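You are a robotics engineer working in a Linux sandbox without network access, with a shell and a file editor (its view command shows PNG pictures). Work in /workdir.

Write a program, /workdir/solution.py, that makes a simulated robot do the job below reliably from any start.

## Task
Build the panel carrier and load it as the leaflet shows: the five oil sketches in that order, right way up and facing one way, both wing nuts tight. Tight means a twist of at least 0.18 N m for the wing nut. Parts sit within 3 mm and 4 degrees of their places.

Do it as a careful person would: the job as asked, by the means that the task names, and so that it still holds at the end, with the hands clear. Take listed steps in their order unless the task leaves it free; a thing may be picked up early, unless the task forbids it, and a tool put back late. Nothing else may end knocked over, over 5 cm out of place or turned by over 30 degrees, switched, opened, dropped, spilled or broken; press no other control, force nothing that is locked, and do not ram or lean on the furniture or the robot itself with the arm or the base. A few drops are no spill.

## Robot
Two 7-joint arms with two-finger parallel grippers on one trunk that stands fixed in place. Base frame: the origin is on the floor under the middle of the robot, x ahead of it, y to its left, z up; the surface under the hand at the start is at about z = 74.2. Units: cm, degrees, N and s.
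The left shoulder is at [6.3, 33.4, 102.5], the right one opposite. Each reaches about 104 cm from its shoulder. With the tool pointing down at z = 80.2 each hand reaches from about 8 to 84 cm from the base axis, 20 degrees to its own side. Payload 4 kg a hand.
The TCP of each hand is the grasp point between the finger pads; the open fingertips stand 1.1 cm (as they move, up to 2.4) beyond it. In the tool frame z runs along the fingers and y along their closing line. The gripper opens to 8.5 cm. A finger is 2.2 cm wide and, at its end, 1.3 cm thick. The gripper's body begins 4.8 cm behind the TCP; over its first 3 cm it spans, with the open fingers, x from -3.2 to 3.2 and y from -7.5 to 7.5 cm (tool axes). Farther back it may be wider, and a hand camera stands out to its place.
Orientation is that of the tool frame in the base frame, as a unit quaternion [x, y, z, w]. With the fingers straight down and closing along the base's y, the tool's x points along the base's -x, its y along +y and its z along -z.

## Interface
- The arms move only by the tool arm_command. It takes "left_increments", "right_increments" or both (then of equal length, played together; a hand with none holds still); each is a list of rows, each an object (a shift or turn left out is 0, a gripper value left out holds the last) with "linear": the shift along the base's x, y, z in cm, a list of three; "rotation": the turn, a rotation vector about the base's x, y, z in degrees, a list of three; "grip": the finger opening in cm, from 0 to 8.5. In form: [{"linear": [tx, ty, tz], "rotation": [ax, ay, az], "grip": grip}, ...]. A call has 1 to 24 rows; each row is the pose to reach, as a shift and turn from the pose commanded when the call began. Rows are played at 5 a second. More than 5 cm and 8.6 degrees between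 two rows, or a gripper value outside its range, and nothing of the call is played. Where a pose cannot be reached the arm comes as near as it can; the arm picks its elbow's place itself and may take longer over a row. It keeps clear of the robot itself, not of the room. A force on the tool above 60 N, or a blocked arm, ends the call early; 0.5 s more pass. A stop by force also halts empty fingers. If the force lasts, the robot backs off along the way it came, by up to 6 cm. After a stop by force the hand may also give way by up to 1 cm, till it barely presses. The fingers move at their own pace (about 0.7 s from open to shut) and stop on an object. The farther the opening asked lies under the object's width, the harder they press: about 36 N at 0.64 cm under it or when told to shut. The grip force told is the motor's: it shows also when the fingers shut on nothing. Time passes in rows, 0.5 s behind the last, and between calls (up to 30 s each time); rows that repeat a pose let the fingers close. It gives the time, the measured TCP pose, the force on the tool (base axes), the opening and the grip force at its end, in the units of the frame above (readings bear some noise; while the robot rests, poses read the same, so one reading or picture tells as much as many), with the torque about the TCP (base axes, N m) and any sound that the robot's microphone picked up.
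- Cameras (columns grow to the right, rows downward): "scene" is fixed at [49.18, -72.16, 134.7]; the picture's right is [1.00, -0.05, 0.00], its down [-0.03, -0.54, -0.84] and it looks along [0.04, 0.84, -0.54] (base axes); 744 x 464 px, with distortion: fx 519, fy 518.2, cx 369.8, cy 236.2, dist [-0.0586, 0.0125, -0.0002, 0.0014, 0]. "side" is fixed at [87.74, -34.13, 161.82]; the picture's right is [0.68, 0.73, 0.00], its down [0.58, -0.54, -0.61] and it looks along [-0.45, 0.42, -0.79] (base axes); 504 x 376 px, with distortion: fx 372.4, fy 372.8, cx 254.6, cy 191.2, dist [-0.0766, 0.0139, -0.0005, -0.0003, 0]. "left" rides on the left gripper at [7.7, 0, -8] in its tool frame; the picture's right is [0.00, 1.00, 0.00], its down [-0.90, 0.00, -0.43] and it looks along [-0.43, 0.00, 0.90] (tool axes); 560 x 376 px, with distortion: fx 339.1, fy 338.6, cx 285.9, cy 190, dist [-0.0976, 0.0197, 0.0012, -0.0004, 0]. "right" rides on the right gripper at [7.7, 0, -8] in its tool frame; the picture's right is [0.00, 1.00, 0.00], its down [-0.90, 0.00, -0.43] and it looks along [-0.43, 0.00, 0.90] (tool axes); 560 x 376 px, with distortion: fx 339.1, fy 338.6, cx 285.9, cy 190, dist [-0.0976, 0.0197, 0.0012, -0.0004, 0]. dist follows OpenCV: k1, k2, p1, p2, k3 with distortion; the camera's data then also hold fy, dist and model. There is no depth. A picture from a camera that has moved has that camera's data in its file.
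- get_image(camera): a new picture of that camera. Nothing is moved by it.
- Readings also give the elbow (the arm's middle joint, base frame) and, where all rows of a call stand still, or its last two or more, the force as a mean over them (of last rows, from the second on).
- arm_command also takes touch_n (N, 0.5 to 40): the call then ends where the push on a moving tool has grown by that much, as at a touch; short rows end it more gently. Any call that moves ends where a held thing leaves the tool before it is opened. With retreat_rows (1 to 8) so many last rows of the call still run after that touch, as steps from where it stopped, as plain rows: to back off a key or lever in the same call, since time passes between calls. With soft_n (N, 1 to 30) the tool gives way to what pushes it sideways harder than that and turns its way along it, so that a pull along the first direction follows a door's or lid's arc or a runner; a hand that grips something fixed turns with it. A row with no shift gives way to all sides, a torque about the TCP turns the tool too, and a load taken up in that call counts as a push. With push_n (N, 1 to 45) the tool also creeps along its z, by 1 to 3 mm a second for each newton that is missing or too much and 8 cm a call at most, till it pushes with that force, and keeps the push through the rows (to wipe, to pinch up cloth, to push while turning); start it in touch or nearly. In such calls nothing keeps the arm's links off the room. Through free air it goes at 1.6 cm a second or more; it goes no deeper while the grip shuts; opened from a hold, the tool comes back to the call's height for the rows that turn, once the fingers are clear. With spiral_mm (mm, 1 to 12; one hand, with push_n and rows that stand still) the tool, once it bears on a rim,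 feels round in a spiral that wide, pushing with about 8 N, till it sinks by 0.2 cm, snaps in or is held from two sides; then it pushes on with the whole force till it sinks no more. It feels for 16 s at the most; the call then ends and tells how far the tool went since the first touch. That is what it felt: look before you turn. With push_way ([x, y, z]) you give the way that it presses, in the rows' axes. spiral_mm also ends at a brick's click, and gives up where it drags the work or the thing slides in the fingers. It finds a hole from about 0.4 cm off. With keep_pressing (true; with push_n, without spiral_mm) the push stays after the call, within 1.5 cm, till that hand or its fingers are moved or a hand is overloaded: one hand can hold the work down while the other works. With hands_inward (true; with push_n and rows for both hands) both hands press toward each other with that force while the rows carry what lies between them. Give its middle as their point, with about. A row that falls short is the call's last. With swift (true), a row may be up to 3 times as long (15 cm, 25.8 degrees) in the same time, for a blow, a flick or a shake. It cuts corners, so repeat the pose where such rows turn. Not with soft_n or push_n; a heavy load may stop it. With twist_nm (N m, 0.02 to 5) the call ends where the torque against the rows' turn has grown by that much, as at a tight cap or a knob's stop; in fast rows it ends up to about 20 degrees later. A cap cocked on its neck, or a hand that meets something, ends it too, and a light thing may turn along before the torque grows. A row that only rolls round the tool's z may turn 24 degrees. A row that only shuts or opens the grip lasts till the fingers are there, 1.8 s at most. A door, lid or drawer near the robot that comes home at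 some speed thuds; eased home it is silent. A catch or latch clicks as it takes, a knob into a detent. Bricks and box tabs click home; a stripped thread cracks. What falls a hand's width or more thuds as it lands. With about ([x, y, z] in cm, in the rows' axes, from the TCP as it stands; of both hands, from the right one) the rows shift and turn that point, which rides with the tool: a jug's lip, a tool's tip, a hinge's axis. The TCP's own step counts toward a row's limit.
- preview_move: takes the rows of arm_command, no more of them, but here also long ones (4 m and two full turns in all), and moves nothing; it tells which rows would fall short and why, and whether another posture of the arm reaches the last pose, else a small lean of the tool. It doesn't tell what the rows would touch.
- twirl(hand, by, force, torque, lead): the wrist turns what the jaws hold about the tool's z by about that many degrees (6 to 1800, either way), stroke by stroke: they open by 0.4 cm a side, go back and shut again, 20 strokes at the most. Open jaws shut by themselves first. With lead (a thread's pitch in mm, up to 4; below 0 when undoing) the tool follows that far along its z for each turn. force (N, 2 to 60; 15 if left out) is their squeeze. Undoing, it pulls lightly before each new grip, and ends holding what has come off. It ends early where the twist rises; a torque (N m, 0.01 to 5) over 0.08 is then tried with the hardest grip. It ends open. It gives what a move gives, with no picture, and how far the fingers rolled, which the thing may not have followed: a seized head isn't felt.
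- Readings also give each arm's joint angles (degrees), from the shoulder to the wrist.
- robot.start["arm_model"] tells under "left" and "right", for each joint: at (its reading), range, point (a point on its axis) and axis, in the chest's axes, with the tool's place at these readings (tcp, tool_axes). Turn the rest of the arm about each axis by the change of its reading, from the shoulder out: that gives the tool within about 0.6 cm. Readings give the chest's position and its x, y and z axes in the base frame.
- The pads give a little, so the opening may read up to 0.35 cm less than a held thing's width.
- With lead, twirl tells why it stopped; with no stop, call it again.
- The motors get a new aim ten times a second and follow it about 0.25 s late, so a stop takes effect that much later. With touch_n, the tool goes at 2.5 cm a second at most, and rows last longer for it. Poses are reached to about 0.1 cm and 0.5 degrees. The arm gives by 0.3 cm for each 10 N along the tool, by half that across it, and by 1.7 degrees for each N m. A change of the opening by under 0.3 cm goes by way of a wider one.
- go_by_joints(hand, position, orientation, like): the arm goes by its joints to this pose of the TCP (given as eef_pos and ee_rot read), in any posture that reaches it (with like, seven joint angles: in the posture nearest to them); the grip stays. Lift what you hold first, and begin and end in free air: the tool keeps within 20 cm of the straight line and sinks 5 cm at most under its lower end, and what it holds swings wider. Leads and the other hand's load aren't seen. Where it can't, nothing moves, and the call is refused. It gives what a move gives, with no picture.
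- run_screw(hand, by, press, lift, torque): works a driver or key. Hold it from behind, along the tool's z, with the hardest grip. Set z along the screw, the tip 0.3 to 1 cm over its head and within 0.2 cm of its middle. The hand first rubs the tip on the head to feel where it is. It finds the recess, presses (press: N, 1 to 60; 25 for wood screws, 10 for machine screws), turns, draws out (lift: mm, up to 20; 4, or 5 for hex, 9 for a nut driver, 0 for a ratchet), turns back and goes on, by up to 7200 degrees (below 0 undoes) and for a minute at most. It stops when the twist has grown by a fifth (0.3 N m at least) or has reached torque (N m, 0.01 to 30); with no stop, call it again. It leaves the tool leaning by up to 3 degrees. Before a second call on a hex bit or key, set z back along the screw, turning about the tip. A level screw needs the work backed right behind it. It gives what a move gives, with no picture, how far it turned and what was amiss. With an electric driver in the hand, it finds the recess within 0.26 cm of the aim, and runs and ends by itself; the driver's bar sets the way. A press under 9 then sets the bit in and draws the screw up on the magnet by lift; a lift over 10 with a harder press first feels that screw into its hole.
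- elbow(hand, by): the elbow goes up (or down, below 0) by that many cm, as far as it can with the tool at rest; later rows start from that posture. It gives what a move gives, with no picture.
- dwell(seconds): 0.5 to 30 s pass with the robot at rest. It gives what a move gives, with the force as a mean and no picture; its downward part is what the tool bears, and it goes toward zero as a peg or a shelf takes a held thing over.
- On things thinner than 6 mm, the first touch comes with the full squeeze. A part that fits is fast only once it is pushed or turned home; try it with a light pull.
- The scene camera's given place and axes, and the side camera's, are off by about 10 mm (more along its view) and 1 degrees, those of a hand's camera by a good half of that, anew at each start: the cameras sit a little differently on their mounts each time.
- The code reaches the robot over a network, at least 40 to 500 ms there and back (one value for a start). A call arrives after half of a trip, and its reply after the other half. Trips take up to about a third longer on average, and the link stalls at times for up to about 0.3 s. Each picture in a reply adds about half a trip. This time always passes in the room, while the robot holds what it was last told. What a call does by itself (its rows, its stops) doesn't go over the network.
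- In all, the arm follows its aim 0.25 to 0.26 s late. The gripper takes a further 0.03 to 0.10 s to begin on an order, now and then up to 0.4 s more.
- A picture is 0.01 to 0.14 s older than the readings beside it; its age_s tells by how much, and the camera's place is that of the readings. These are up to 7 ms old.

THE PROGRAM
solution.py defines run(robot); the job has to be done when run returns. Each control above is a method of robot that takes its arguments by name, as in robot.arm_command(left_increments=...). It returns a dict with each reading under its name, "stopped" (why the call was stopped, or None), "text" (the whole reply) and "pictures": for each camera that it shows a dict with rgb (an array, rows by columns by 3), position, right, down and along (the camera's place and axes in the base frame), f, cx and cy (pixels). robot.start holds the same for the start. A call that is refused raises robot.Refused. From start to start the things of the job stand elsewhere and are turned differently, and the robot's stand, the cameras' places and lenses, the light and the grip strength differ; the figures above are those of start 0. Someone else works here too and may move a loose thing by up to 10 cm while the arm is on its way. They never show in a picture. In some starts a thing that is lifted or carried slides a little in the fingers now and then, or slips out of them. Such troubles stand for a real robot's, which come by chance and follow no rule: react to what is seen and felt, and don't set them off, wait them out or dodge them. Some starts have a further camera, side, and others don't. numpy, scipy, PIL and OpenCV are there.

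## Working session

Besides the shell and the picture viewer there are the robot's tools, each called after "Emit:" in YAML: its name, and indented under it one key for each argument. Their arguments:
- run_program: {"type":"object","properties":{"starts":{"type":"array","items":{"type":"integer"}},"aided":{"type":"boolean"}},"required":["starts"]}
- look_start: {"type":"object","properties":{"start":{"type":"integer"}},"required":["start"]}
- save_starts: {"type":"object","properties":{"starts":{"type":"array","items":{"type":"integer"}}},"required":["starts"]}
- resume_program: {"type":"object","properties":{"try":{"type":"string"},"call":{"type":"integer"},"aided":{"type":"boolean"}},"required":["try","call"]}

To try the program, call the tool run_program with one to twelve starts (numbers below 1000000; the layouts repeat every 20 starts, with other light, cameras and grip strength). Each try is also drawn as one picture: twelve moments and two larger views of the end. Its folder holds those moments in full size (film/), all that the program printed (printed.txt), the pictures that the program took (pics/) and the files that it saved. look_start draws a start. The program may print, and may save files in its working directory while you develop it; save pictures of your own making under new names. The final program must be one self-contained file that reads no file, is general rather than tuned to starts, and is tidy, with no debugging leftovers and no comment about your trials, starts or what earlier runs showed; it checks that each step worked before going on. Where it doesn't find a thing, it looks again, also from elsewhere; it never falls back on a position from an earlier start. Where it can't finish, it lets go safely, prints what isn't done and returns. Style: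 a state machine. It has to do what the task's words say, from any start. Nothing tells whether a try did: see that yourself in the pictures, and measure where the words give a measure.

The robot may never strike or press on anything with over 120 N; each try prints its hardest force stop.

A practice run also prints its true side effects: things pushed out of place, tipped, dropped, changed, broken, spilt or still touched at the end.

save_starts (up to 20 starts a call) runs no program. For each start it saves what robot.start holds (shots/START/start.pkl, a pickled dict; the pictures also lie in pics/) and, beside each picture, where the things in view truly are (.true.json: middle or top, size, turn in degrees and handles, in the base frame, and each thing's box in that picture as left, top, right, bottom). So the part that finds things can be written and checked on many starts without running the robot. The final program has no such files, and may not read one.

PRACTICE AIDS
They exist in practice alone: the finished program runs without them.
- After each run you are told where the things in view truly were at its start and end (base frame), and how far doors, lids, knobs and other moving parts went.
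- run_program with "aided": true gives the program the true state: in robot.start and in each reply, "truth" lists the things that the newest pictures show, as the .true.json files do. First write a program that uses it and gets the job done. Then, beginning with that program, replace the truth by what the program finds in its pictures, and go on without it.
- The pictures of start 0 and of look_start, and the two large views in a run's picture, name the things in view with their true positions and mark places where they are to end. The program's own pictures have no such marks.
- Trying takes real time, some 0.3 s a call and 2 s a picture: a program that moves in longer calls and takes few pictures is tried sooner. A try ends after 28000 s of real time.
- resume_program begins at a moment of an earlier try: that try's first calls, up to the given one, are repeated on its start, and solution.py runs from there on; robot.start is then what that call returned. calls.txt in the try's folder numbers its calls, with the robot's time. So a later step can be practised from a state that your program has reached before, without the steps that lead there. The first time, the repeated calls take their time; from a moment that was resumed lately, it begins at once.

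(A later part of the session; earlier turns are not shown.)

```bash
cd /workdir; cat src/a_geometry.py src/b_parts.py
```

```text
import copy
import itertools
import math

import cv2
import numpy as np
from scipy import fft
from scipy.optimize import least_squares
from scipy.spatial import ConvexHull, cKDTree
from scipy.spatial.transform import Rotation

UP = np.array([0.0, 0.0, 1.0])


# ---------------------------------------------------------------- poses (4 x 4, cm, degrees)

def pose(position=(0, 0, 0), turn=(0, 0, 0)):
    """The pose with this position and this rotation vector."""
    matrix = np.eye(4)
    matrix[:3, :3] = Rotation.from_rotvec(np.array(turn, float), degrees=True).as_matrix()
    matrix[:3, 3] = position
    return matrix


def upright(position, yaw):
    return pose(position, (0, 0, yaw))


def lifted(place, height):
    return pose((0, 0, height)) @ place


def inverse(matrix):
    return np.linalg.inv(matrix)


def apply(matrix, points):
    return np.asarray(points, float) @ matrix[:3, :3].T + matrix[:3, 3]


def turn_of(matrix):
    return Rotation.from_matrix(matrix[:3, :3]).as_rotvec(degrees=True)


def yaw_of(matrix):
    return math.degrees(math.atan2(matrix[1, 0], matrix[0, 0]))


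def tilt_of(matrix):
    return math.degrees(math.acos(min(1.0, max(-1.0, matrix[2, 2]))))


def wrap(angle, period=360.0):
    return (angle + period / 2) % period - period / 2


def unit(vectors):
    vectors = np.asarray(vectors, float)
    return vectors / (np.linalg.norm(vectors, axis=-1, keepdims=True) + 1e-12)


def distance(a, b):
    """The level distance between two poses."""
    return float(np.linalg.norm(a[:2, 3] - b[:2, 3]))


def from_axes(position, axes):
    left, _, right = np.linalg.svd(np.array(axes, float).T)
    matrix = pose(position)
    matrix[:3, :3] = left @ right
    return matrix


HALF_TURN = upright((0, 0, 0), 180)


# ---------------------------------------------------------------- shapes

def box(x, y, z):
    return np.array(list(itertools.product(x, y, z)), float)


def ring(centre, u, v, count=20):
    angles = np.linspace(0, 2 * np.pi, count, endpoint=False)[:, None]
    return np.array(centre, float) + np.cos(angles) * u + np.sin(angles) * v


def cylinder(start, end, radius, end_radius=None):
    axis = unit(np.subtract(end, start))
    u = unit(np.cross(axis, (0.0, 1.0, 0.0) if abs(axis[1]) < 0.9 else UP))
    v = np.cross(axis, u)
    end_radius = end_radius or radius
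    return np.vstack([ring(start, radius * u, radius * v), ring(end, end_radius * u, end_radius * v)])


class Solids:
    """A union of convex solids, each given by its corners."""

    def __init__(self, solids):
        self.solids = solids
        self.hulls = [ConvexHull(solid) for solid in solids]
        self.planes = [np.unique(np.round(hull.equations, 6), axis=0) for hull in self.hulls]
        self.corners = np.vstack(solids)
        self.low, self.high = self.corners.min(0), self.corners.max(0)

    def clearance(self, points):
        """About how far each point lies outside."""
        return np.min([(points @ p[:, :3].T + p[:, 3]).max(1) for p in self.planes], axis=0)

    def hides(self, points, eye, grow=-0.01):
        """Which points lie behind the solids, seen from the eye."""
        hidden = np.zeros(len(points), bool)
        for planes in self.planes:
            at_point = points @ planes[:, :3].T + planes[:, 3] - grow
            slope = planes[:, :3] @ eye + planes[:, 3] - grow - at_point
            slope[np.abs(slope) < 1e-9] = 1e-9
            crossing = -at_point / slope
            enter = np.where(slope < 0, crossing, 0).max(1)
            leave = np.where(slope > 0, crossing, 1).min(1)
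            hidden |= np.maximum(enter, 0) < np.minimum(leave, 1)
        return hidden


class Shape(Solids):
    """Solids with sample points on their edges and round the holes in their top."""

    def __init__(self, solids, holes=(), spacing=0.25, least=1):
        super().__init__(solids)
        self.holes = holes
        edges = [edge for hull in self.hulls for edge in self._edges(hull)]
        for centre, radius in holes:
            rim = ring(centre, (radius, 0, 0), (0, radius, 0))
            edges += [(a, b, UP, UP) for a, b in zip(rim, np.roll(rim, 1, 0))]
        samples, weights = [], []
        for a, b, first, second in edges:
            count = max(least, round(np.linalg.norm(b - a) / spacing))
            samples += [(a + (b - a) * (k + 0.5) / count, unit(b - a), first, second) for k in range(count)]
            weights += [min(1.0, (6 / count) ** 0.5)] * count
        points, tangents, first, second = np.array(samples).transpose(1, 0, 2)
        cosine = (first * second).sum(1)
        sharp = (cosine < 0.8) | (cosine > 0.9999)
        outside = points + 0.004 * (first + second)
        across = 0.02 * unit(first - second) * sharp[:, None]
        keep = np.minimum(self.clearance(outside + across), self.clearance(outside - across)) > 0
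        self.points, self.tangents, self.sharp = points[keep], tangents[keep], sharp[keep]
        self.normals, self.weights = np.stack([first[keep], second[keep]]), np.array(weights)[keep]

    @staticmethod
    def _edges(hull):
        for i, neighbours in enumerate(hull.neighbors):
            for j in neighbours[neighbours > i]:
                first, second = hull.equations[i, :3], hull.equations[j, :3]
                if first @ second < 0.9999:
                    a, b = hull.points[np.intersect1d(hull.simplices[i], hull.simplices[j])]
                    yield a, b, first, second

    def outline(self, eye):
        """The edge samples that show from the eye, as rows: point, tangent, outward way on a silhouette, weight."""
        facing = ((eye - self.points) * self.normals).sum(2) > 0
        shown = np.where(self.sharp, facing.any(0), facing[0] != facing[1])
        shown[shown] = ~self.hides(self.points[shown], eye)
        outward = self.normals.sum(0) * (facing[0] != facing[1])[:, None]
        return np.c_[self.points, self.tangents, outward, self.weights][shown]


# ---------------------------------------------------------------- the parts
# Each part's frame has its origin in the middle of its foot, x along its length and z up.

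HOUSING_Z, DECK_Z = 1.2, 1.7
ROD_X, ROD_TOP = 8.62, 14.05
BOARD_TOP, BORE_Y, GROOVE_PITCH, GROOVE_FLOOR = 10.86, -0.4, 2.0, 0.6
SKETCH_TOP, SLOT_Z = 10.0, 0.6
BAR_TOP, GRIP_Z = 1.1, 4.33
HUB_TOP, NUT_TOP, THREAD_PITCH = 1.0, 2.26, 0.1
NUT_SEAT_Z = HOUSING_Z + BOARD_TOP + BAR_TOP
LEAFLET_WIDTH, LEAFLET_DEPTH, LEAFLET_HEIGHT = 42.0, 18.6, 26.5


def base_shape():
    width = (-5.8, 5.8)
    solids = [box((-10.8, 10.8), width, (0, HOUSING_Z))]
    solids += [box(x, width, (HOUSING_Z, DECK_Z)) for x in ((-10.8, -9.48), (-6.95, 6.95), (9.48, 10.8))]
    solids += [cylinder((x, 0, HOUSING_Z), (x, 0, ROD_TOP), 0.29) for x in (-ROD_X, ROD_X)]
    return Shape(solids)


def board_shape():
    """The grooves are on the +y side."""
    walls = [-5.6] + [k * GROOVE_PITCH + side * 0.28 for k in range(-2, 3) for side in (-1, 1)] + [5.6]
    solids = [box((-5.6, 5.6), (-1.2, GROOVE_FLOOR), (0, BOARD_TOP))]
    solids += [box(rib, (GROOVE_FLOOR, 1.2), (0, BOARD_TOP)) for rib in zip(walls[::2], walls[1::2])]
    return Shape(solids, [((0, BORE_Y, BOARD_TOP), 0.355)], spacing=0.2)


def handle_shape():
    solids = [box((-10.4, 10.4), (-1.5, 1.5), (0, BAR_TOP)), cylinder((-3.6, 0, GRIP_Z), (3.6, 0, GRIP_Z), 0.45)]
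    solids += [cylinder((x, 0, BAR_TOP), (x, 0, GRIP_Z - 0.8), 0.45) for x in (-4.5, 4.5)]
    return Shape(solids, [((x, 0, BAR_TOP), 0.365) for x in (-ROD_X, ROD_X)], spacing=0.2)


def nut_shape():
    wings = [cylinder((x, -0.2, 1.58), (x, 0.2, 1.58), 0.66) for x in (-1.2, 1.2)]
    return Shape([cylinder((0, 0, 0), (0, 0, HUB_TOP), 0.85)] + wings, [((0, 0, HUB_TOP), 0.31)], spacing=0.1)


def leaflet_shape():
    """The origin is the middle of the lower edge; the sheet leans back toward +y."""
    side = [(0, 0), (LEAFLET_DEPTH, LEAFLET_HEIGHT), (LEAFLET_DEPTH, 0)]
    return Shape([np.array([(x, y, z) for x in (-LEAFLET_WIDTH / 2, LEAFLET_WIDTH / 2) for y, z in side])],
                 spacing=0.5)


BASE, BOARD, HANDLE, NUT, LEAFLET = base_shape(), board_shape(), handle_shape(), nut_shape(), leaflet_shape()
SKETCH = Shape([box((-7.5, 7.5), (-0.2, 0.2), (0, SKETCH_TOP))], least=6)
STAND = Shape([box((-5.5, 5.5), (-13.5, 13.5), (0, 2.4))])


class Thing:
    """A part on the table, and where it was last seen."""

    def __init__(self, name, shape, place=None):
        self.name, self.shape, self.pose = name, shape, place
        self.colour = name if shape is SKETCH else None


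# ---------------------------------------------------------------- the gripper, in its tool frame

WRIST_BACK = 30.95
CAMERA_MOUNT = pose((7.695, 0, -7.97), (-19.98, -19.98, 88.38))


def fingertip(opening):
    """How far the fingertips stand beyond the TCP."""
    return 2.38 - 1.28 * (max(opening - 0.6, 0.0) / 7.9) ** 2


def fingers(opening):
    tip, half = fingertip(opening), opening / 2
    solids = []
    for side in (-1, 1):
        solids.append(box((-1.1, 1.1), (side * half, side * (half + 1.35)), (tip - 3.8, tip)))
        solids.append(box((-1.5, 1.5), (side * half, side * (half + 1.9)), (tip - 6, tip - 2.6)))
        solids.append(box((-1.9, 1.9), (0, side * min(7.5, half + 5.8)), (-8, tip - 5.0)))
    return solids


def hand_solids(opening):
    body = [box((-3.5, 3.5), (-6.5, 6.5), (-9, -4.8)), box((-6.5, 5), (-5, 5), (-30, -9)),
            box((4.5, 11.5), (-2.5, 2.5), (-13, -6.3)), box((4, 9), (-5, 5), (-22, -15))]
    return fingers(opening) + body
```

```bash
cd /workdir; cat src/c_vision.py
```

```text
# ---------------------------------------------------------------- pictures

TABLE_COLOUR = np.array([108.0, 126.0, 108.0])
HUES = {'red': 3, 'yellow': 44, 'green': 128, 'blue': 214, 'purple': 272}
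HARDBOARD_HUE = 25


def told_pose(picture):
    return from_axes(picture['position'], [picture['right'], picture['down'], picture['along']])


class Eye:
    """A hand camera: its mount as told, the error of that mount, and its colour balance."""

    def __init__(self, mount):
        self.mount, self.error, self.gain, self.calibrated = mount, np.zeros(6), np.ones(3), False


class View:
    """One picture of a hand camera."""

    def __init__(self, picture, eye, opening):
        self.eye = eye
        self.rgb = np.asarray(picture['rgb'])[..., :3].astype(np.uint8)
        self.size = np.array(self.rgb.shape[1::-1])
        self.focus = np.array([picture['f'], picture.get('fy', picture['f'])], float)
        self.centre = np.array([picture['cx'], picture['cy']], float)
        self.distortion = np.array(picture.get('dist', np.zeros(5)), float)
        self.told = told_pose(picture)
        self.tool = self.told @ inverse(eye.mount)
        self.fingers = Solids(fingers(opening))

    def camera(self, error=None):
        error = self.eye.error if error is None else error
        return self.told @ pose(error[:3], error[3:6])

    def project(self, points):
        camera = self.camera()
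        local = (points - camera[:3, 3]) @ camera[:3, :3]
        x, y = np.moveaxis(local[..., :2] / np.maximum(local[..., 2:], 1e-3), -1, 0)
        k1, k2, p1, p2, k3 = self.distortion
        r2 = np.minimum(x * x + y * y, 2.0)
        radial = 1 + r2 * (k1 + r2 * (k2 + r2 * k3))
        bent = [x * radial + 2 * p1 * x * y + p2 * (r2 + 2 * x * x), y * radial + p1 * (r2 + 2 * y * y) + 2 * p2 * x * y]
        return np.stack(bent, -1) * self.focus + self.centre

    def inside(self, pixels, margin=0):
        return ((pixels >= margin) & (pixels <= self.size - 1 - margin)).all(-1)

    def unblocked(self, points, others=()):
        """Which points lie in the picture, with neither the fingers nor another thing in front."""
        eye = self.camera()[:3, 3]
        free = self.inside(self.project(points), 4)
        for solids, place, grow in [(self.fingers, self.tool, 0.12)] + [(t.shape, t.pose, 0.06) for t in others]:
            back = inverse(place)
            free[free] = ~solids.hides(apply(back, points[free]), apply(back, eye), grow)
        return free

    def finger_mask(self):
        mask = np.zeros(self.rgb.shape[:2], np.uint8)
        for solid in self.fingers.solids:
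            pixels = np.clip(self.project(apply(self.tool, solid)), -3000, 3000)
            cv2.fillConvexPoly(mask, cv2.convexHull(pixels.astype(np.int32)), 1)
        return cv2.dilate(mask, np.ones((9, 9), np.uint8)) > 0

    def table_mask(self):
        ratio = np.log((self.balanced(1.5) + 1) / TABLE_COLOUR)
        tint = np.linalg.norm(ratio[..., ::2] - ratio[..., 1:2], axis=2)
        green = (tint < 0.11) & (ratio[..., 1] > -0.9) & (ratio[..., 1] < 0.4) & ~self.finger_mask()
        green = cv2.morphologyEx(green.astype(np.uint8), cv2.MORPH_OPEN, np.ones((5, 5)))
        green = cv2.morphologyEx(green, cv2.MORPH_CLOSE, np.ones((9, 9)))
        return cv2.erode(green, np.ones((9, 9)), borderValue=0)

    def balanced(self, blur=0.6):
        return cv2.GaussianBlur(self.rgb.astype(np.float32), (0, 0), blur) * self.eye.gain.astype(np.float32)

    def cue(self, name):
        """A picture that is bright where a thing of that stuff or colour shows."""
        rgb = self.balanced()
        if name == 'wood':
            return np.clip((rgb[..., 0] - 110) / 100, 0, 1)
        if name == 'paper':
            return np.clip((rgb.min(2) - 115) / 40, 0, 1)
        return paint(rgb, name)


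def paint(rgb, colour):
    """How much each pixel looks like that paint, from 0 to 1."""
    hue, saturation, value = cv2.split(cv2.cvtColor(rgb.astype(np.float32) / 255, cv2.COLOR_RGB2HSV))
    width, least = {'red': (10, 0.3), 'yellow': (12, 0.45), 'green': (35, 0.22)}.get(colour, (24, 0.2))
    likeness = np.clip(1.5 - np.abs(wrap(hue - HUES[colour])) / width, 0, 1)
    return likeness * np.clip((saturation - least) / 0.15, 0, 1) * np.clip((value - 0.1) / 0.1, 0, 1)


def bare(rgb):
    """How much each pixel looks like the hardboard of a sketch's back, from 0 to 1."""
    hue, saturation, _ = cv2.split(cv2.cvtColor(rgb.astype(np.float32) / 255, cv2.COLOR_RGB2HSV))
    return np.clip(2.5 - np.abs(hue - HARDBOARD_HUE) / 5, 0, 1) * np.clip((saturation - 0.2) / 0.1, 0, 1)


def sample(image, pixels, method=cv2.INTER_LINEAR):
    return cv2.remap(image, pixels.astype(np.float32), None, method)


class Plan:
    """A level grid over the table, onto which pictures are laid."""

    def __init__(self, low, high, step):
        self.low, self.step = np.array(low, float), step
        self.xy = np.stack(np.meshgrid(*(np.arange(a, b, step) for a, b in zip(low, high)), indexing='ij'), -1)

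    def point(self, index):
        return self.low + self.step * np.asarray(index)

    def pixels(self, view, z):
        return view.project(np.dstack([self.xy, np.full(self.xy.shape[:2], z)]))


# ---------------------------------------------------------------- calibrating a hand camera on the table's grain

def balance(eye, views, table_z):
    """Sets the eye's gain so that the commonest colour on the table becomes TABLE_COLOUR."""
    plan = Plan((36, -50), (70, 50), 0.7)
    colours = []
    for view in views:
        pixels = plan.pixels(view, table_z)
        free = sample((~view.finger_mask()).astype(np.float32), pixels) > 0.99
        colours.append(sample(cv2.blur(view.rgb, (5, 5)), pixels)[free])
    colours = np.log(np.vstack(colours) + 1.0)
    tints = colours[:, ::2] - colours[:, 1:2]
    near = np.ones(len(colours), bool)
    for radius in (0.2, 0.1, 0.07, 0.07):
        near = np.linalg.norm(tints - np.median(tints[near], 0), axis=1) < radius
    eye.gain = TABLE_COLOUR / np.exp(np.median(colours[near], 0))


def table_grain(view, plan, z):
    pixels = plan.pixels(view, z)
    mask = sample(view.table_mask(), pixels, cv2.INTER_NEAREST).astype(np.float32)
    grey = sample(np.log(view.rgb.astype(np.float32).mean(2) + 10), pixels, cv2.INTER_CUBIC) * mask
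    fine, coarse = (cv2.GaussianBlur(grey, (0, 0), s) / (cv2.GaussianBlur(mask, (0, 0), s) + 1e-6) for s in (1, 4))
    return (fine - coarse) * mask, mask


def match_grain(first, second, reach, half=16, cell=32):
    """Pairs of grid indices where two laid-out pictures show the same patch of table."""
    shared = cv2.erode(first[1] * second[1], np.ones((2 * half + 1,) * 2), borderValue=0)
    detail = cv2.cornerMinEigenVal(first[0], half) * shared
    border = half + reach
    spots = []
    for row, column in itertools.product(*(range(border, n - border - cell, cell) for n in detail.shape)):
        _, best, _, (u, v) = cv2.minMaxLoc(detail[row:row + cell, column:column + cell])
        if best > 0:
            spots.append((best, row + v, column + u))
    pairs = []
    for _, row, column in sorted(spots, reverse=True)[:40]:
        score = cv2.matchTemplate(second[0][row - border:row + border + 1, column - border:column + border + 1],
                                  first[0][row - half:row + half + 1, column - half:column + half + 1],
                                  cv2.TM_CCOEFF_NORMED)
        _, best, _, (u, v) = cv2.minMaxLoc(score)
        if best < 0.65 or min(u, v) == 0 or max(u, v) == 2 * reach:
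            continue
        near = score[v - 1:v + 2, u - 1:u + 2].astype(float)
        slope = np.array([near[2, 1] - near[0, 1], near[1, 2] - near[1, 0]]) / 2
        mixed = (near[2, 2] + near[0, 0] - near[0, 2] - near[2, 0]) / 4
        bend = np.array([[near[2, 1] + near[0, 1] - 2 * best, mixed], [mixed, near[1, 2] + near[1, 0] - 2 * best]])
        if np.linalg.det(bend) > 1e-6:
            shift = np.array([v, u]) - reach - np.linalg.solve(bend, slope)
            pairs.append(((row, column), (row + shift[0], column + shift[1])))
    return pairs


def calibrate(eye, views, table_z):
    """Sets the eye's mount error so that all views agree on the table.

    Returns the table's height and the median disagreement, or None where too little table shows.
    """
    balance(eye, views, table_z)
    plan = Plan((18, -60), (85, 60), 0.125)
    prior = np.array([1, 1, 1, 1, 1, 1, 2.0])
    start = np.r_[np.zeros(6), table_z]
    for reach in (22, 4):
        grains = [table_grain(view, plan, table_z) for view in views]
        matches = [(i, j, *plan.point(pair)) for i, j in itertools.combinations(range(len(views)), 2)
                   for pair in match_grain(grains[i], grains[j], reach)]
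        if len(matches) < 100:
            return None
        which = np.array([match[:2] for match in matches])
        points = np.dstack([np.array([match[2:] for match in matches]), np.full(which.shape, table_z)])
        cameras = np.array([view.camera() for view in views])[which]
        rays = np.einsum('mkji,mkj->mki', cameras[..., :3, :3], points - cameras[..., :3, 3])

        def disagreement(values):
            moved = np.array([view.camera(values) for view in views])[which]
            ways = np.einsum('mkij,mkj->mki', moved[..., :3, :3], rays)
            hits = moved[..., :2, 3] + ways[..., :2] * ((values[6] - moved[..., 2, 3]) / ways[..., 2])[..., None]
            return np.r_[(hits[:, 0] - hits[:, 1]).ravel(), 0.02 * (values - start) / prior]

        values = np.r_[eye.error, table_z]
        for scale in (0.3, 0.04):
            values = least_squares(disagreement, values, loss='cauchy', f_scale=scale).x
        eye.error, table_z = values[:6], float(values[6])
    return table_z, float(np.median(np.abs(disagreement(values))))


# ---------------------------------------------------------------- finding things from above

def footprint(shape, level, margin):
    """The template of a shape's plan at a level: a function giving (inside, counts) for points of its frame."""
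    def template(xy):
        points = np.c_[xy, np.full(len(xy), level)]
        inside = shape.clearance(points) < 0
        for centre, radius in shape.holes:
            inside &= np.linalg.norm(xy - centre[:2], axis=1) > radius
        return inside, (np.abs(xy) < shape.high[:2] + margin).all(1)
    return template


def top_edge(xy):
    """The template of a sketch: paint on its top edge, and none behind or beside it."""
    x, y = np.abs(xy[:, 0]), xy[:, 1]
    return (x < 7.5) & (y < 0.2), (y > -0.3) & (y < np.where(x < 7.5, 1.0, 0.2)) & (x < 10)


def lower_edge(xy):
    """The template of the leaflet: paper behind its lower edge, and none before or beside it."""
    half = LEAFLET_WIDTH / 2
    x, y = np.abs(xy[:, 0]), xy[:, 1]
    return (y > 0) & (x < half), (y > -2.5) & (y < 1.5) & (x < half + 3)


def candidates(views, cue, z, template, radius, yaws, region, count=8):
    """Upright poses at height z where the template best fits the cue, as (score, pose), best first."""
    step = min(0.16 + radius / 55, 0.5)
    plan = Plan(np.subtract(region[0], radius), np.add(region[1], radius), step)
    total, weight = 0, 1e-6
    for view in views:
        pixels = plan.pixels(view, z)
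        seen = sample((~view.finger_mask()).astype(np.float32), pixels)
        total, weight = total + seen * sample(view.cue(cue), pixels), weight + seen
    image = (total / weight).astype(np.float32)
    half = int(radius / step)
    size = [fft.next_fast_len(n, real=True) for n in image.shape]
    spectrum, squares = fft.rfft2(image, size), fft.rfft2(image * image, size)
    offsets = np.stack(np.meshgrid(*[np.arange(-half, half + 1) * step] * 2, indexing='ij'), -1)

    def correlate(source, kernel):
        return fft.irfft2(source * kernel, size)[2 * half:image.shape[0], 2 * half:image.shape[1]]

    centres = plan.xy[half:-half, half:-half]
    best, best_yaw = np.zeros((2, *centres.shape[:2]))
    for yaw in np.arange(*yaws, math.degrees(2 * step / radius)):
        local = offsets.reshape(-1, 2) @ upright((0, 0, 0), yaw)[:2, :2]
        inside, counts = (a.reshape(offsets.shape[:2])[::-1, ::-1].astype(np.float32) for a in template(local))
        area = counts.sum()
        wanted = (inside - (inside * counts).sum() / area) * counts
        window = fft.rfft2(counts / area, size)
        variance = np.maximum(correlate(squares, window) - correlate(spectrum, window) ** 2, 0)
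        score = correlate(spectrum, fft.rfft2(wanted, size)) / np.sqrt((wanted ** 2).sum() * area * (variance + 0.01))
        best_yaw[score > best] = yaw
        best = np.maximum(best, score)
    found = []
    for _ in range(count):
        index = np.unravel_index(best.argmax(), best.shape)
        found.append((float(best[index]), upright((*centres[index], z), best_yaw[index])))
        best[np.linalg.norm(centres - centres[index], axis=2) < max(1.5, radius / 4)] = 0
    return found


# ---------------------------------------------------------------- fitting a shape's edges to pictures

def edge_samples(parts, place, view, others):
    """The visible edge samples of some parts (things posed relative to place), as Shape.outline gives them."""
    placed = [Thing(part.name, part.shape, place @ part.pose) for part in parts]
    samples = []
    for part, there in zip(parts, placed):
        rows = part.shape.outline(apply(inverse(there.pose), view.camera()[:3, 3]))
        blockers = [thing for thing in placed if thing is not there] + list(others)
        rows = rows[view.unblocked(apply(there.pose, rows[:, :3]), blockers)]
        turn = part.pose[:3, :3].T
        samples.append(np.c_[apply(part.pose, rows[:, :3]), rows[:, 3:6] @ turn, rows[:, 6:9] @ turn, rows[:, 9]])
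    return np.vstack(samples)


def uncrowded(pixels, along, across):
    """Leaves out samples beside which another edge runs so close that the two would blur into one."""
    keep = np.ones(len(pixels), bool)
    i, j = cKDTree(pixels).query_pairs(4.0, output_type='ndarray').T
    gap = np.abs(((pixels[i] - pixels[j]) * across[i]).sum(1))
    crowded = (gap > 0.8) & (gap < 3.0) & (np.abs((along[i] * along[j]).sum(1)) > 0.9)
    keep[i[crowded]] = keep[j[crowded]] = False
    return keep


def edge_profiles(image, pixels, along, across, reach):
    """For each sample, how steeply the colour changes at each half pixel across it, one step beyond the reach."""
    steps = np.arange(-reach - 1, reach + 1.01, 0.5)
    line = pixels[:, None] + steps[None, :, None] * across[:, None]
    colours = sum(sample(image, line + k * along[:, None], cv2.INTER_CUBIC) for k in (-1, 0, 1)) / 3
    return np.linalg.norm(colours[:, 2:] - colours[:, :-2], axis=2)


def ridges(profiles):
    """How clear an edge (0 to 1) lies at each half pixel within the reach."""
    here = profiles[:, 1:-1]
    return np.clip((here - 6) / 24, 0, 1) * ((here >= profiles[:, :-2]) & (here >= profiles[:, 2:]))


def clearest_edges(profiles, reach):
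    """For each sample, the offset of its clearest edge, and how clear that is."""
    steps, clarity, rows = np.arange(-reach, reach + 0.01, 0.5), ridges(profiles), np.arange(len(profiles))
    best = (np.sqrt(profiles[:, 1:-1]) * (clarity > 0) / (1 + (steps / reach) ** 2)).argmax(1)
    before, here, after = (profiles[rows, best + k] for k in range(3))
    offset = steps[best] + 0.25 * (before - after) / np.minimum(before + after - 2 * here, -1e-6)
    return np.clip(offset, -reach, reach), clarity[rows, best]


def vote(slopes, profiles, weights, freedom, reach):
    """The change of pose that lays most samples on edges at once, so that no edge is taken for its neighbour."""
    spread = np.minimum(freedom, 0.5 * reach / (np.percentile(np.abs(slopes), 95, axis=0) + 1e-9))
    every = len(slopes) // 500 + 1
    slopes, weights, marks = slopes[::every], weights[::every], np.pad(ridges(profiles[::every]), ((0, 0), (1, 1)))
    rows, random = np.arange(len(slopes)), np.random.default_rng(0)
    best = np.zeros((1, 6))
    for scale, blur in ((1.0, 3.0), (0.3, 2.0), (0.1, 1.5)):
        worth = np.minimum(cv2.GaussianBlur(marks, (13, 1), blur) * 2.5 * blur, 1) * weights[:, None]
        tries = np.repeat(best, 1200 // len(best), 0) + scale * spread * random.normal(size=(1200, 6))
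        tries[:len(best)] = best
        columns = np.clip(np.rint(2 * (tries @ slopes.T + reach) + 1), 0, marks.shape[1] - 1).astype(int)
        merit = worth[rows, columns].sum(1) / weights.sum() - 0.01 * np.square(tries / freedom).sum(1)
        best = tries[np.argsort(-merit)[:20]]
    return best[0]


class Fit:
    """A fitted pose, with the share of its visible edges that the pictures bear out: of all, and of those across it."""

    def __init__(self, place, support=0.0, cross_support=0.0):
        self.pose, self.support, self.cross_support = place, support, cross_support


def fit_edges(parts, guess, views, freedom, others=(), reach=9, pivot=(0, 0, 0), colour=None):
    """Fits the parts' edges to the views. freedom: how far the guess may be off, along and about its axes.

    reach: how many pixels from the guess edges are sought. With a colour, all that is not of that colour is dimmed first.
    """
    def moved(values):
        return guess @ pose(np.add(pivot, values[:3]), values[3:6]) @ pose(np.negative(pivot))

    def measure(view, image, values, reach):
        """Rows for the samples in one view: how each value shifts it, its weight, its way, and its profile."""
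        place = moved(values)
        samples = edge_samples(parts, place, view, others)
        if len(samples) < 5:
            return []
        points = samples[:, :3]
        pixels = view.project(apply(place, points))
        along = unit(view.project(apply(place, points + 0.01 * samples[:, 3:6])) - pixels)
        across = along[:, ::-1] * (-1, 1)
        shifted = [apply(moved(values + 0.01 * axis), points) for axis in np.eye(7)[:6]]
        shifted.append(apply(place, points + 0.01 * samples[:, 6:9]))
        slopes = ((view.project(np.array(shifted)) - pixels) * across).sum(2).T / 0.01
        slopes[:, 6] = np.sign(slopes[:, 6])
        profiles = edge_profiles(image, pixels + values[6] * slopes[:, 6:] * across, along, across, reach)
        return np.c_[slopes, samples[:, [9, 4]], profiles][uncrowded(pixels, along, across)]

    images = [view.balanced() * (0.3 + 0.7 * view.cue(colour)[..., None] if colour else 1) for view in views]
    # The seventh value is how many pixels too wide a silhouette looks.
    stiffness = np.diag(0.3 / np.square([*freedom, 0.3]))
    values = np.zeros(7)
    for reach in (reach, 4, 3, 2, 2):
        rows = [row for view, image in zip(views, images) for row in measure(view, image, values, reach)]
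        if len(rows) < 10:
            return Fit(guess)
        rows = np.array(rows)
        slopes, (weights, crosswise), profiles = rows[:, :7], rows[:, 7:9].T, rows[:, 9:]
        if reach > 6:
            values[:6] = vote(slopes[:, :6], profiles, weights, np.array(freedom), reach)
            continue
        offsets, clarity = clearest_edges(profiles, reach)
        change = np.zeros(7)
        for scale in np.geomspace(reach, max(0.7, reach / 4), 8):
            weighted = slopes * (weights * clarity / (1 + ((offsets - slopes @ change) / scale) ** 2))[:, None]
            change = np.linalg.solve(weighted.T @ slopes + stiffness, weighted.T @ offsets - stiffness @ values)
        values = values + change
    borne_out = (np.abs(offsets - slopes @ change) < 1) * clarity
    return Fit(moved(values), *(float(borne_out @ w / (w.sum() + 1e-6)) for w in (weights, weights * crosswise ** 2)))


def alone(shape):
    return [Thing('', shape, np.eye(4))]
```

```bash
cd /workdir; cat src/d_hand.py src/e_scene.py
```

```text
# ---------------------------------------------------------------- moving a hand

DOWN = pose(turn=(0, 180, 0))
ROWS_PER_CALL = 20
FELL_SHORT = 'fell short'
EASY_REACH, FULL_REACH, LEAST_REACH = 69.0, 73.0, 27.0


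def pointing_down(position, yaw, pitch=0.0):
    """A tool pose with the fingers down. At yaw 0 the camera is on the -x side; pitch -25 aims it straight down."""
    return upright(position, yaw) @ pose(turn=(0, -pitch, 0)) @ DOWN


def lean_and_yaw(tool):
    """Splits a tool's orientation into a yaw about the vertical and the lean (a rotation vector) that follows it."""
    axis = np.cross(-UP, tool[:3, 2])
    lean = unit(axis) * math.degrees(math.atan2(np.linalg.norm(axis), -tool[2, 2]))
    return lean, yaw_of(pose(turn=-lean) @ tool @ DOWN)


class Hand:
    """One arm with its gripper and camera."""

    def __init__(self, robot, name):
        self.robot, self.name = robot, name
        self.side = 1 if name == 'left' else -1
        start = robot.start
        model = start['arm_model'][name]
        chest = from_axes(start['chest position'], start['chest axes'])
        self.shoulder = apply(chest, model['point'][1])
        self.roll_sign = -np.sign(np.dot(model['axis'][6], model['tool_axes'][2]))
        self.reading, self.bias = start, np.eye(4)
        self.easy_angles = self.angles
        self.eye = Eye(CAMERA_MOUNT)

    def read_pose(self):
        matrix = pose(self.reading[self.name + '_eef_pos'])
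        matrix[:3, :3] = Rotation.from_quat(self.reading[self.name + '_ee_rot']).as_matrix()
        return matrix

    @property
    def tool(self):
        """The tool's pose as read, less the small bias that the last picture's camera pose showed."""
        return self.read_pose() @ self.bias

    @property
    def opening(self):
        return self.reading[self.name + '_width']

    @property
    def force(self):
        return np.array(self.reading.get(self.name + '_mean force') or self.reading[self.name + '_ft_force'])

    @property
    def torque(self):
        return np.array(self.reading[self.name + '_wrist_torque'])

    @property
    def angles(self):
        return list(self.reading[self.name + '_joint angles'])

    @property
    def wrist(self):
        """About the present twist, told by the last joint and so not limited to one turn."""
        return 180 + self.roll_sign * self.angles[6]

    def stretch(self, tool):
        """The distance from the shoulder to the wrist at a tool pose."""
        return float(np.linalg.norm(apply(tool, (0, 0, -WRIST_BACK)) - self.shoulder))

    def bearing(self, position):
        return math.degrees(math.atan2(position[1] - self.shoulder[1], position[0] - self.shoulder[0]))

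    def twist(self, tool):
        """The tool's yaw from the arm's bearing, 0 to 360: the wrist's range ends near both of these."""
        return (lean_and_yaw(tool)[1] - self.bearing(tool[:3, 3])) % 360

    def within_reach(self, tool):
        """The pose, leaned outward as far as the arm needs to reach it easily."""
        axis = unit(np.cross(tool[:3, 3] - self.shoulder, UP))
        for lean in range(0, 61):
            leaned = pose(tool[:3, 3], lean * axis) @ pose(-tool[:3, 3]) @ tool
            if self.stretch(leaned) <= EASY_REACH:
                break
        return leaned

    def path(self, target, step, turn_step):
        """Poses from the present one to the target; the wrist turns the way that its range allows."""
        twist = self.wrist + wrap(self.twist(self.tool) - self.wrist)
        here, there = self.tool[:3, 3], target[:3, 3]
        (lean, yaw), (new_lean, new_yaw) = lean_and_yaw(self.tool), lean_and_yaw(target)
        turn = wrap(new_yaw - yaw)
        if abs(turn) > 12 or distance(self.tool, target) > 5:
            turn = self.twist(target) + self.bearing(there) - twist - self.bearing(here)
        count = max(1, math.ceil(np.linalg.norm(there - here) / step),
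                    math.ceil(math.hypot(turn, np.linalg.norm(new_lean - lean)) / turn_step))
        return [pose(here + share * (there - here), lean + share * (new_lean - lean))
                @ pointing_down((0, 0, 0), yaw + share * turn) for share in np.arange(1, count + 1) / count]

    def play(self, poses, grip=None, **options):
        """One call through these poses. Returns why it was stopped, or None."""
        tool = self.tool
        rows = [{'linear': (p[:3, 3] - tool[:3, 3]).tolist(), 'rotation': turn_of(p @ inverse(tool)).tolist()}
                for p in poses]
        if grip is not None:
            for row in rows:
                row['grip'] = min(float(grip), 8.5)
        self.reading = self.robot.arm_command(**{self.name + '_increments': rows}, **options)
        stopped = self.reading['stopped']
        miss = inverse(poses[-1]) @ self.tool
        if not stopped and (np.linalg.norm(miss[:3, 3]) > 0.8 or np.linalg.norm(turn_of(miss)) > 3):
            stopped = FELL_SHORT
        return stopped

    def move(self, target, grip=None, step=3.5, turn_step=8.0, rest=1, **options):
        """Goes straight to a pose. Returns why it was stopped, or None."""
        poses = self.path(target, step, turn_step)
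        calls = math.ceil(len(poses) / ROWS_PER_CALL)
        for k in range(calls):
            part = poses[k * len(poses) // calls:(k + 1) * len(poses) // calls]
            stopped = self.play(part + part[-1:] * (rest if k == calls - 1 else 0), grip, **options)
            if stopped:
                return stopped
        return None

    def shift(self, by, **options):
        return self.move(pose(by) @ self.tool, **options)

    def roll(self, by, step, **options):
        """Turns the downward tool about the vertical, counterclockwise from above for by > 0."""
        count = math.ceil(abs(by) / step)
        return self.play([self.tool @ upright((0, 0, 0), -by * (k + 1) / count) for k in range(count)], **options)

    def unwind(self, limit):
        """Goes back to an easy posture, a little higher, if one of the arm's rolling joints has wound past the limit."""
        if max(abs(angle) for angle in self.angles[:5:2]) > limit:
            tool = self.within_reach(lifted(self.tool, 6))
            self.reading = self.robot.go_by_joints(
                hand=self.name, position=tool[:3, 3].tolist(), like=self.easy_angles[:6] + self.angles[6:],
                orientation=Rotation.from_matrix(tool[:3, :3]).as_quat().tolist())

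    def set_grip(self, opening):
        return self.play([self.tool] * 2, opening)

    def view(self):
        picture = self.robot.get_image(camera=self.name)['pictures'][self.name]
        view = View(picture, self.eye, self.opening)
        bias = inverse(self.read_pose()) @ view.tool
        if np.linalg.norm(bias[:3, 3]) < 0.2 and np.linalg.norm(turn_of(bias)) < 0.5:
            self.bias = bias
        return view

    def viewpoint(self, target, yaw, pitch, span):
        """The tool pose from which the camera has the target a little above the picture's middle, at that distance."""
        camera = pointing_down((0, 0, 0), yaw, pitch) @ self.eye.mount
        return pointing_down(np.asarray(target) - apply(camera, span * unit((0, -0.1, 1))), yaw, pitch)


# ---------------------------------------------------------------- what stands where

TABLE = ((18, -58), (84, 55))
# How far a guess may be off, along and about a thing's own axes.
ON_TABLE = (0.5, 0.5, 0.01, 0.02, 0.02, 5)
IN_STAND = (0.5, 0.5, 0.01, 1.0, 0.02, 5)
IN_CARRIER = (0.3, 0.3, 0.2, 0.3, 0.3, 2)
LEAST_SUPPORT = 0.4


class Look:
    """How a kind of thing is searched for: by a template of some cue at a level over its foot."""

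    def __init__(self, cue, level, template, radius, yaws, least_score, foot=0.0, freedom=ON_TABLE):
        self.cue, self.level, self.template, self.radius, self.yaws = cue, level, template, radius, yaws
        self.least_score, self.foot, self.freedom = least_score, foot, freedom


LOOKS = {
    'base': Look('wood', 1.5, footprint(BASE, 1.0, 1.5), 14.5, (0, 180), 0.55),
    'board': Look('wood', BOARD_TOP, footprint(BOARD, 10.8, 1.0), 7.2, (0, 360), 0.55),
    'handle': Look('wood', BAR_TOP, footprint(HANDLE, 1.0, 1.0), 12.0, (0, 180), 0.5),
    'nut': Look('yellow', 1.3, footprint(NUT, 0.97, 1.2), 3.8, (0, 180), 0.45),
    'leaflet': Look('paper', 0.0, lower_edge, 24.5, (-135, -45), 0.6),
    **{colour: Look(colour, SKETCH_TOP, top_edge, 10.0, (0, 360), 0.5, SLOT_Z, IN_STAND) for colour in HUES},
}


def best_views(views, shape, place, count=6):
    points = apply(place, shape.points[::7])
    merit = [view.unblocked(points).mean() / np.linalg.norm(view.camera()[:3, 3] - place[:3, 3]) ** 0.5
             for view in views]
    return [views[k] for k in np.argsort(merit)[::-1][:count] if merit[k] > 0.02]


def gap_between(shape, place, other):
    """About how far a shape at a place is from another thing."""
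    relative = inverse(other.pose) @ place
    reach = np.linalg.norm(shape.corners, axis=1).max() + np.linalg.norm(other.shape.corners, axis=1).max()
    if np.linalg.norm(relative[:3, 3]) > reach + 5:
        return 5.0
    return min(other.shape.clearance(apply(relative, shape.points)).min(),
               shape.clearance(apply(inverse(relative), other.shape.points)).min())


class Scene:
    """The things of the job. The carrier is the base with all that has been fitted to it."""

    def __init__(self, table_z):
        self.table_z = table_z
        self.base, self.handle = Thing('base', BASE, np.eye(4)), Thing('handle', HANDLE)
        self.leaflet = Thing('leaflet', LEAFLET)
        self.boards = [Thing('board', BOARD) for _ in range(2)]
        self.nuts = [Thing('nut', NUT) for _ in range(2)]
        self.sketches = {colour: Thing(colour, SKETCH) for colour in HUES}
        self.stand, self.table = Thing('stand', STAND), Thing('table', None, np.eye(4))
        self.sought = [*self.boards, self.handle, self.leaflet, *self.sketches.values(), *self.nuts]
        self.things = [self.base, self.stand, *self.sought]
        self.carrier, self.order, self.slots = [self.base], None, {}

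    def loose(self):
        return [thing for thing in self.sought if thing not in self.carrier]

    def parts_of(self, host):
        return self.carrier if host is self.base else [host]

    def others(self, *left_out):
        return [thing for thing in self.things if thing.pose is not None and thing not in left_out]

    def carrier_parts(self):
        return [Thing(part.name, part.shape, inverse(self.base.pose) @ part.pose) for part in self.carrier]

    def move_carrier(self, place):
        change = place @ inverse(self.base.pose)
        for part in self.carrier:
            part.pose = change @ part.pose

    def room(self, shape, place, *left_out):
        return min(gap_between(shape, place, thing) for thing in self.others(*left_out))

    def facing(self, sketch, place, views):
        """Above 0 if the views show that a sketch at that place has its paint in front (-y), below 0 if behind."""
        votes = []
        for view in views:
            camera = unit(apply(inverse(place), view.camera()[:3, 3]) - SKETCH_TOP * UP)
            if abs(camera[1]) > 0.12:
                side = np.sign(camera[1])
                face = apply(place, [(x, 0.22 * side, z) for x in range(-6, 7) for z in range(3, 10)])
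                rgb = sample(view.balanced(), view.project(face)[None])
                votes += list(side * (bare(rgb) - paint(rgb, sketch.name))[0, view.unblocked(face, self.others(sketch))])
        return sum(votes) / (len(votes) + 20)

    def level(self, place, foot=0.0):
        return upright((*place[:2, 3], self.table_z + foot), yaw_of(place))

    def fit_loose(self, thing, guess, views):
        look, top = LOOKS[thing.name], thing.shape.high * UP
        fit = fit_edges(alone(thing.shape), self.level(guess, look.foot), views, look.freedom, self.others(thing), 14,
                        top, thing.colour)
        return Fit(self.level(fit.pose @ pose(top), look.foot), fit.support, fit.cross_support)

    def fit_carrier(self, guess, views, *left_out):
        return fit_edges(self.carrier_parts(), self.level(guess), views, ON_TABLE, self.others(*self.carrier, *left_out))

    def guesses(self, thing, views, region):
        """The likely places of a loose thing in a region, with their scores, best first."""
        look = LOOKS[thing.name]
        z = self.table_z + look.foot + look.level
        found = [(score, self.level(place, look.foot))
                 for score, place in candidates(views, look.cue, z, look.template, look.radius, look.yaws, region)]
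        return [(score, place) for score, place in found if score > look.least_score and not self.taken(thing, place)]

    def search(self, thing, views, guesses):
        """The pose, near one of the guesses, that the views bear out best, or None."""
        if thing.colour and guesses:
            guesses = [(guesses[0][0], guesses[0][1] @ pose((along, 0, 0))) for along in (0, -1.3, 1.3)]
        found = []
        for score, place in guesses:
            fit = self.fit_loose(thing, place, best_views(views, thing.shape, place))
            if fit.support > LEAST_SUPPORT:
                found.append((score + fit.support, fit.pose))
            if len(found) == 3:
                break
        if not found:
            return None
        place = max(found, key=lambda entry: entry[0])[1]
        if thing.colour and self.facing(thing, place, views) < 0:
            return place @ HALF_TURN
        return place

    def search_carrier(self, views, region=TABLE, *left_out):
        """Looks for the carrier by its base and by the tops of its boards. Returns whether it was found."""
        fits = []
        for shape, name in ((BASE, 'base'), (BOARD, 'board')):
            look, parts = LOOKS[name], [part for part in self.carrier_parts() if part.shape is shape]
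            if not parts:
                continue
            z = self.table_z + parts[0].pose[2, 3] + look.level
            for _, place in candidates(views, look.cue, z, look.template, look.radius, look.yaws, region, count=3):
                for turn in (np.eye(4), HALF_TURN):
                    guess = self.level(place @ inverse(parts[0].pose) @ turn)
                    fit = self.fit_carrier(guess, best_views(views, BASE, guess), *left_out)
                    if fit.support > LEAST_SUPPORT + 0.1:
                        turned = abs(yaw_of(inverse(self.base.pose) @ fit.pose))
                        fits.append((fit.support - 0.03 * turned / 180, fit.pose))
        if fits:
            self.move_carrier(max(fits, key=lambda entry: entry[0])[1])
        return bool(fits)

    def search_loose(self, things, views, region=TABLE):
        """Finds some loose things anew. Returns those that were not found; they keep their last pose."""
        last = {thing: thing.pose for thing in things}
        # The sketches hide one another, so all are placed roughly before any is fitted.
        for thing in things:
            thing.pose = None
        rough = {sketch: self.guesses(sketch, views, region) for sketch in things if sketch.colour}
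        for sketch, guesses in rough.items():
            sketch.pose = guesses[0][1] if guesses else None
        self.place_stand()
        for thing in things:
            thing.pose = self.search(thing, views, rough[thing] if thing.colour else self.guesses(thing, views, region))
        self.place_stand()
        unseen = [thing for thing in things if thing.pose is None]
        for thing in unseen:
            thing.pose = last[thing]
        return unseen

    def place_stand(self):
        """The stand lies under its sketches: in their middle while it is full, and after that it moves with them."""
        inside = [sketch for sketch in self.sketches.values() if sketch.pose is not None and sketch not in self.carrier]
        if len(inside) == len(self.sketches):
            middle = np.median([sketch.pose[:2, 3] for sketch in inside], 0)
            self.stand.pose = upright((*middle, self.table_z), yaw_of(inside[0].pose))
            self.slots = {sketch: apply(inverse(self.stand.pose), sketch.pose[:3, 3]) for sketch in inside}
        elif inside and self.slots:
            yaw = yaw_of(self.stand.pose) + wrap(yaw_of(inside[0].pose) - yaw_of(self.stand.pose), 180)
            self.stand.pose = upright(inside[0].pose[:3, 3], yaw) @ pose(-self.slots[inside[0]])

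    def taken(self, thing, place):
        """Whether the thing at that place would lie inside another one."""
        core = apply(place, (thing.shape.solids[0] + thing.shape.solids[0].mean(0)) / 2)
        core = np.vstack([core, core.mean(0)])
        return any(other.shape.clearance(apply(inverse(other.pose), core)).min() < 0
                   for other in self.others(thing, self.stand))
```

```bash
cd /workdir; cat src/f_plan.py
```

```text
# ---------------------------------------------------------------- choosing a hand and a grasp

STROKE_START, LIFT = 280.0, 8.0


class Grip:
    """One way to hold a kind of part, over its centre of mass.

    width: between the pads; opening: to come down with; tips: the fingers' least height over the part's foot;
    middle: the height at which the pads bear; pitches, yaws: turns of the hand about its closing line and about
    the vertical, the best pitch first; looks: level shifts of the tool, in its own axes, that show the seat well.
    """

    def __init__(self, width, opening, tips, middle, pitches=(0,), yaws=(0, 180), looks=((-4, 0), (0, 0))):
        self.width, self.opening, self.tips, self.middle = width, opening, tips, middle
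        self.pitches, self.yaws, self.looks = pitches, yaws, looks
        self.hand_shape = Shape(hand_solids(opening), spacing=0.7)

    def grasps(self):
        """Tool poses in the part's frame, each with a cost."""
        for pitch, yaw in itertools.product(self.pitches, self.yaws):
            tool = pointing_down(self.middle * UP, yaw, pitch)
            beyond = (self.middle - self.tips - 1.1 * abs(tool[2, 0])) / -tool[2, 2]
            yield tool @ pose((beyond - fingertip(self.width)) * UP), abs(pitch - self.pitches[0]) / 5


# The first grip of each kind is the one for fitting; the others only serve to fetch a part from an awkward place.
GRIPS = {
    BOARD: [Grip(2.4, 4.2, 7.4, 9.1, (0, 15, -10), looks=((-7, 0), (0, 0))),
            Grip(2.4, 4.2, 7.4, 9.1, (30, -25))],
    SKETCH: [Grip(0.4, 2.2, 6.6, 8.3, (5, 15, 25, -12), looks=((-5, 4), (-2, 0)))],
    HANDLE: [Grip(0.9, 3.0, 1.9, GRIP_Z, (-15, -25, 0), looks=((-2, 4), (0, 0))),
             Grip(0.9, 3.0, 2.4, GRIP_Z, (20, 35, -35))],
    NUT: [Grip(0.4, 2.2, 1.15, 1.7),
          Grip(0.4, 2.2, 1.1, 1.7, (15, -15, 30, -30)),
          Grip(3.72, 5.2, 0.3, 1.58, (0, 15, -15, 30, -30, 45, -45), yaws=(90, 270))],
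}


def strain(hand, tool):
    """How ill a pose suits an arm; infinite where the arm cannot take it."""
    stretch, twist = hand.stretch(tool), abs(hand.twist(tool) - 180)
    if not LEAST_REACH < stretch < FULL_REACH or twist > 162:
        return math.inf
    return max(0, stretch - 62) ** 2 / 25 + max(0, 38 - stretch) ** 2 / 25 + (twist / 130) ** 4


class Transfer:
    """Taking a part with a hand and a grasp (a pose in the part's frame) to a seat in a host's frame."""

    def __init__(self, part, hand, grip, grasp, host, seat):
        self.part, self.hand, self.grip, self.grasp, self.host, self.seat = part, hand, grip, grasp, host, seat
        self.cost, self.failures, self.full_overlap = 0.0, 0, self.overlap()

    @property
    def fitting(self):
        return self.host.shape is BASE

    @property
    def entry(self):
        """How far over its seat the part first meets what guides it."""
        if not self.fitting:
            return STAND.high[2] - SLOT_Z if self.part.colour else 0.0
        return (HOUSING_Z + BOARD_TOP if self.part.colour else ROD_TOP) - self.seat[2, 3]

    def take(self, height=0.0):
        """The tool's pose for taking the part, raised by a height."""
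        return lifted(self.part.pose @ self.grasp, height)

    def put(self, height=0.0):
        """The tool's pose with the part in its seat, raised by a height."""
        return lifted(self.host.pose @ self.seat @ self.grasp, height)

    def held_pose(self):
        return self.hand.tool @ inverse(self.grasp)

    def misfit(self):
        """The held part's pose in the frame of its seat."""
        return inverse(self.host.pose @ self.seat) @ self.held_pose()

    def pads(self):
        """The point between the pads, in the part's frame."""
        return apply(self.grasp, (0, 0, 1.0))

    def slid(self, drop, angle):
        """The grasp after the part has slid down by a length and turned between the pads, about its y axis."""
        return pose(self.pads() + drop * UP, (0, -angle, 0)) @ pose(-self.pads()) @ self.grasp

    def leading_end(self):
        """The end of the part (1 or -1 along its x) that lies under the camera."""
        return np.sign(apply(self.grasp, CAMERA_MOUNT[:3, 3])[0])

    def overlap(self):
        """How far the fingers reach down over the part's top."""
        tips = apply(self.grasp, [(x, 0, fingertip(self.grip.width)) for x in (-1.1, 1.1)])
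        return self.part.shape.high[2] - tips[:, 2].min()

    def put_strain(self):
        cost = strain(self.hand, self.put(self.entry + 0.8))
        if self.fitting and self.part.shape is NUT:
            cost += abs(self.hand.twist(self.put()) - STROKE_START) / 10
        return cost

    def cramp(self, scene, tool, *left_out):
        """How little room the open hand has on its way down to a pose; infinite where it has none."""
        room = min(scene.room(self.grip.hand_shape, lifted(tool, height), self.part, *left_out)
                   for height in (0, 3, 6, 10))
        return 30 * max(0.0, 1.0 - room) if room > 0.2 else math.inf


def plan(scene, hands, part, host, seats, grips):
    """The easiest transfer of a part to one of the seats, or None."""
    options = []
    for hand, grip in itertools.product(hands, grips):
        for grasp, cost in grip.grasps():
            best = min((Transfer(part, hand, grip, grasp, host, seat) for seat in seats), key=Transfer.put_strain)
            best.cost = cost + best.put_strain() + max(strain(hand, best.take(height)) for height in (0, LIFT))
            if best.cost < math.inf:
                best.cost += best.cramp(scene, best.take()) + best.cramp(scene, best.put(), *scene.parts_of(host))
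            if best.cost < math.inf:
                options.append(best)
    return min(options, key=lambda option: option.cost, default=None)


def next_parts(scene):
    """The parts of the leaflet's first step that is not done."""
    steps = [scene.boards, *([scene.sketches[colour]] for colour in scene.order), [scene.handle], scene.nuts]
    return next(filter(None, ([part for part in step if part not in scene.carrier] for step in steps)), [])


def free_seats(scene, part):
    """The places in the carrier that are open to a part, each as a list of poses that are equally right."""
    if part.shape is BOARD:
        seats = [[upright((side * (ROD_X + BORE_Y), 0, HOUSING_Z), side * 90)] for side in (-1, 1)]
    elif part.shape is NUT:
        seats = [[upright((side * ROD_X, 0, NUT_SEAT_Z), yaw) for yaw in range(0, 360, 10)] for side in (-1, 1)]
    elif part.shape is HANDLE:
        seats = [[upright((0, 0, HOUSING_Z + BOARD_TOP), yaw) for yaw in (0, 180)]]
    else:
        seats = [[pose((0, (2 - scene.order.index(part.colour)) * GROOVE_PITCH, DECK_Z))]]
    filled = [other.pose for other in scene.carrier if other.shape is part.shape]
    return [poses for poses in seats if all(distance(scene.base.pose @ poses[0], place) > 1 for place in filled)]


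def plan_fitting(scene, hands, parts):
    """The transfer of one of these like parts into the carrier that leaves the other one easy too, or None."""
    pairings = [[plan(scene, hands, part, scene.base, seats, GRIPS[part.shape][:1]) for part, seats in zip(parts, order)]
                for order in itertools.permutations(free_seats(scene, parts[0]))]
    best = min(pairings, key=lambda pairing: sum(option.cost if option else 1000 for option in pairing))
    return min(filter(None, best), key=lambda option: option.cost, default=None)


def free_spots(scene, part):
    """Upright poses on the table with room round the part, the nearest first. They lie among the other things."""
    x, y = np.array([thing.pose[:2, 3] for thing in scene.others(scene.leaflet)]).T
    spots = [upright((a, b, scene.table_z), 0) for a in np.arange(x.min(), x.max() + 1, 3.0)
             for b in np.arange(y.min(), y.max() + 8, 3.0)]
    for spot in sorted(spots, key=lambda spot: distance(spot, part.pose)):
        for yaw in range(0, 360 if part.shape is BOARD else 180, 45):
            if scene.room(part.shape, spot @ upright((0, 0, 0), yaw), part) > 3:
                yield spot @ upright((0, 0, 0), yaw)


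def plan_relay(scene, hands, part):
    """A transfer of the part to a spot on the table from which it can be fitted, or None."""
    origin = part.pose
    if not plan(scene, hands, part, scene.table, [origin], GRIPS[part.shape]):
        return None
    for spot in itertools.islice(free_spots(scene, part), 150):
        part.pose = spot
        onward = plan_fitting(scene, hands, [part])
        part.pose = origin
        if onward and onward.cramp(scene, spot @ onward.grasp) == 0:
            relay = plan(scene, hands, part, scene.table, [spot], GRIPS[part.shape])
            if relay:
                return relay
    return None
```

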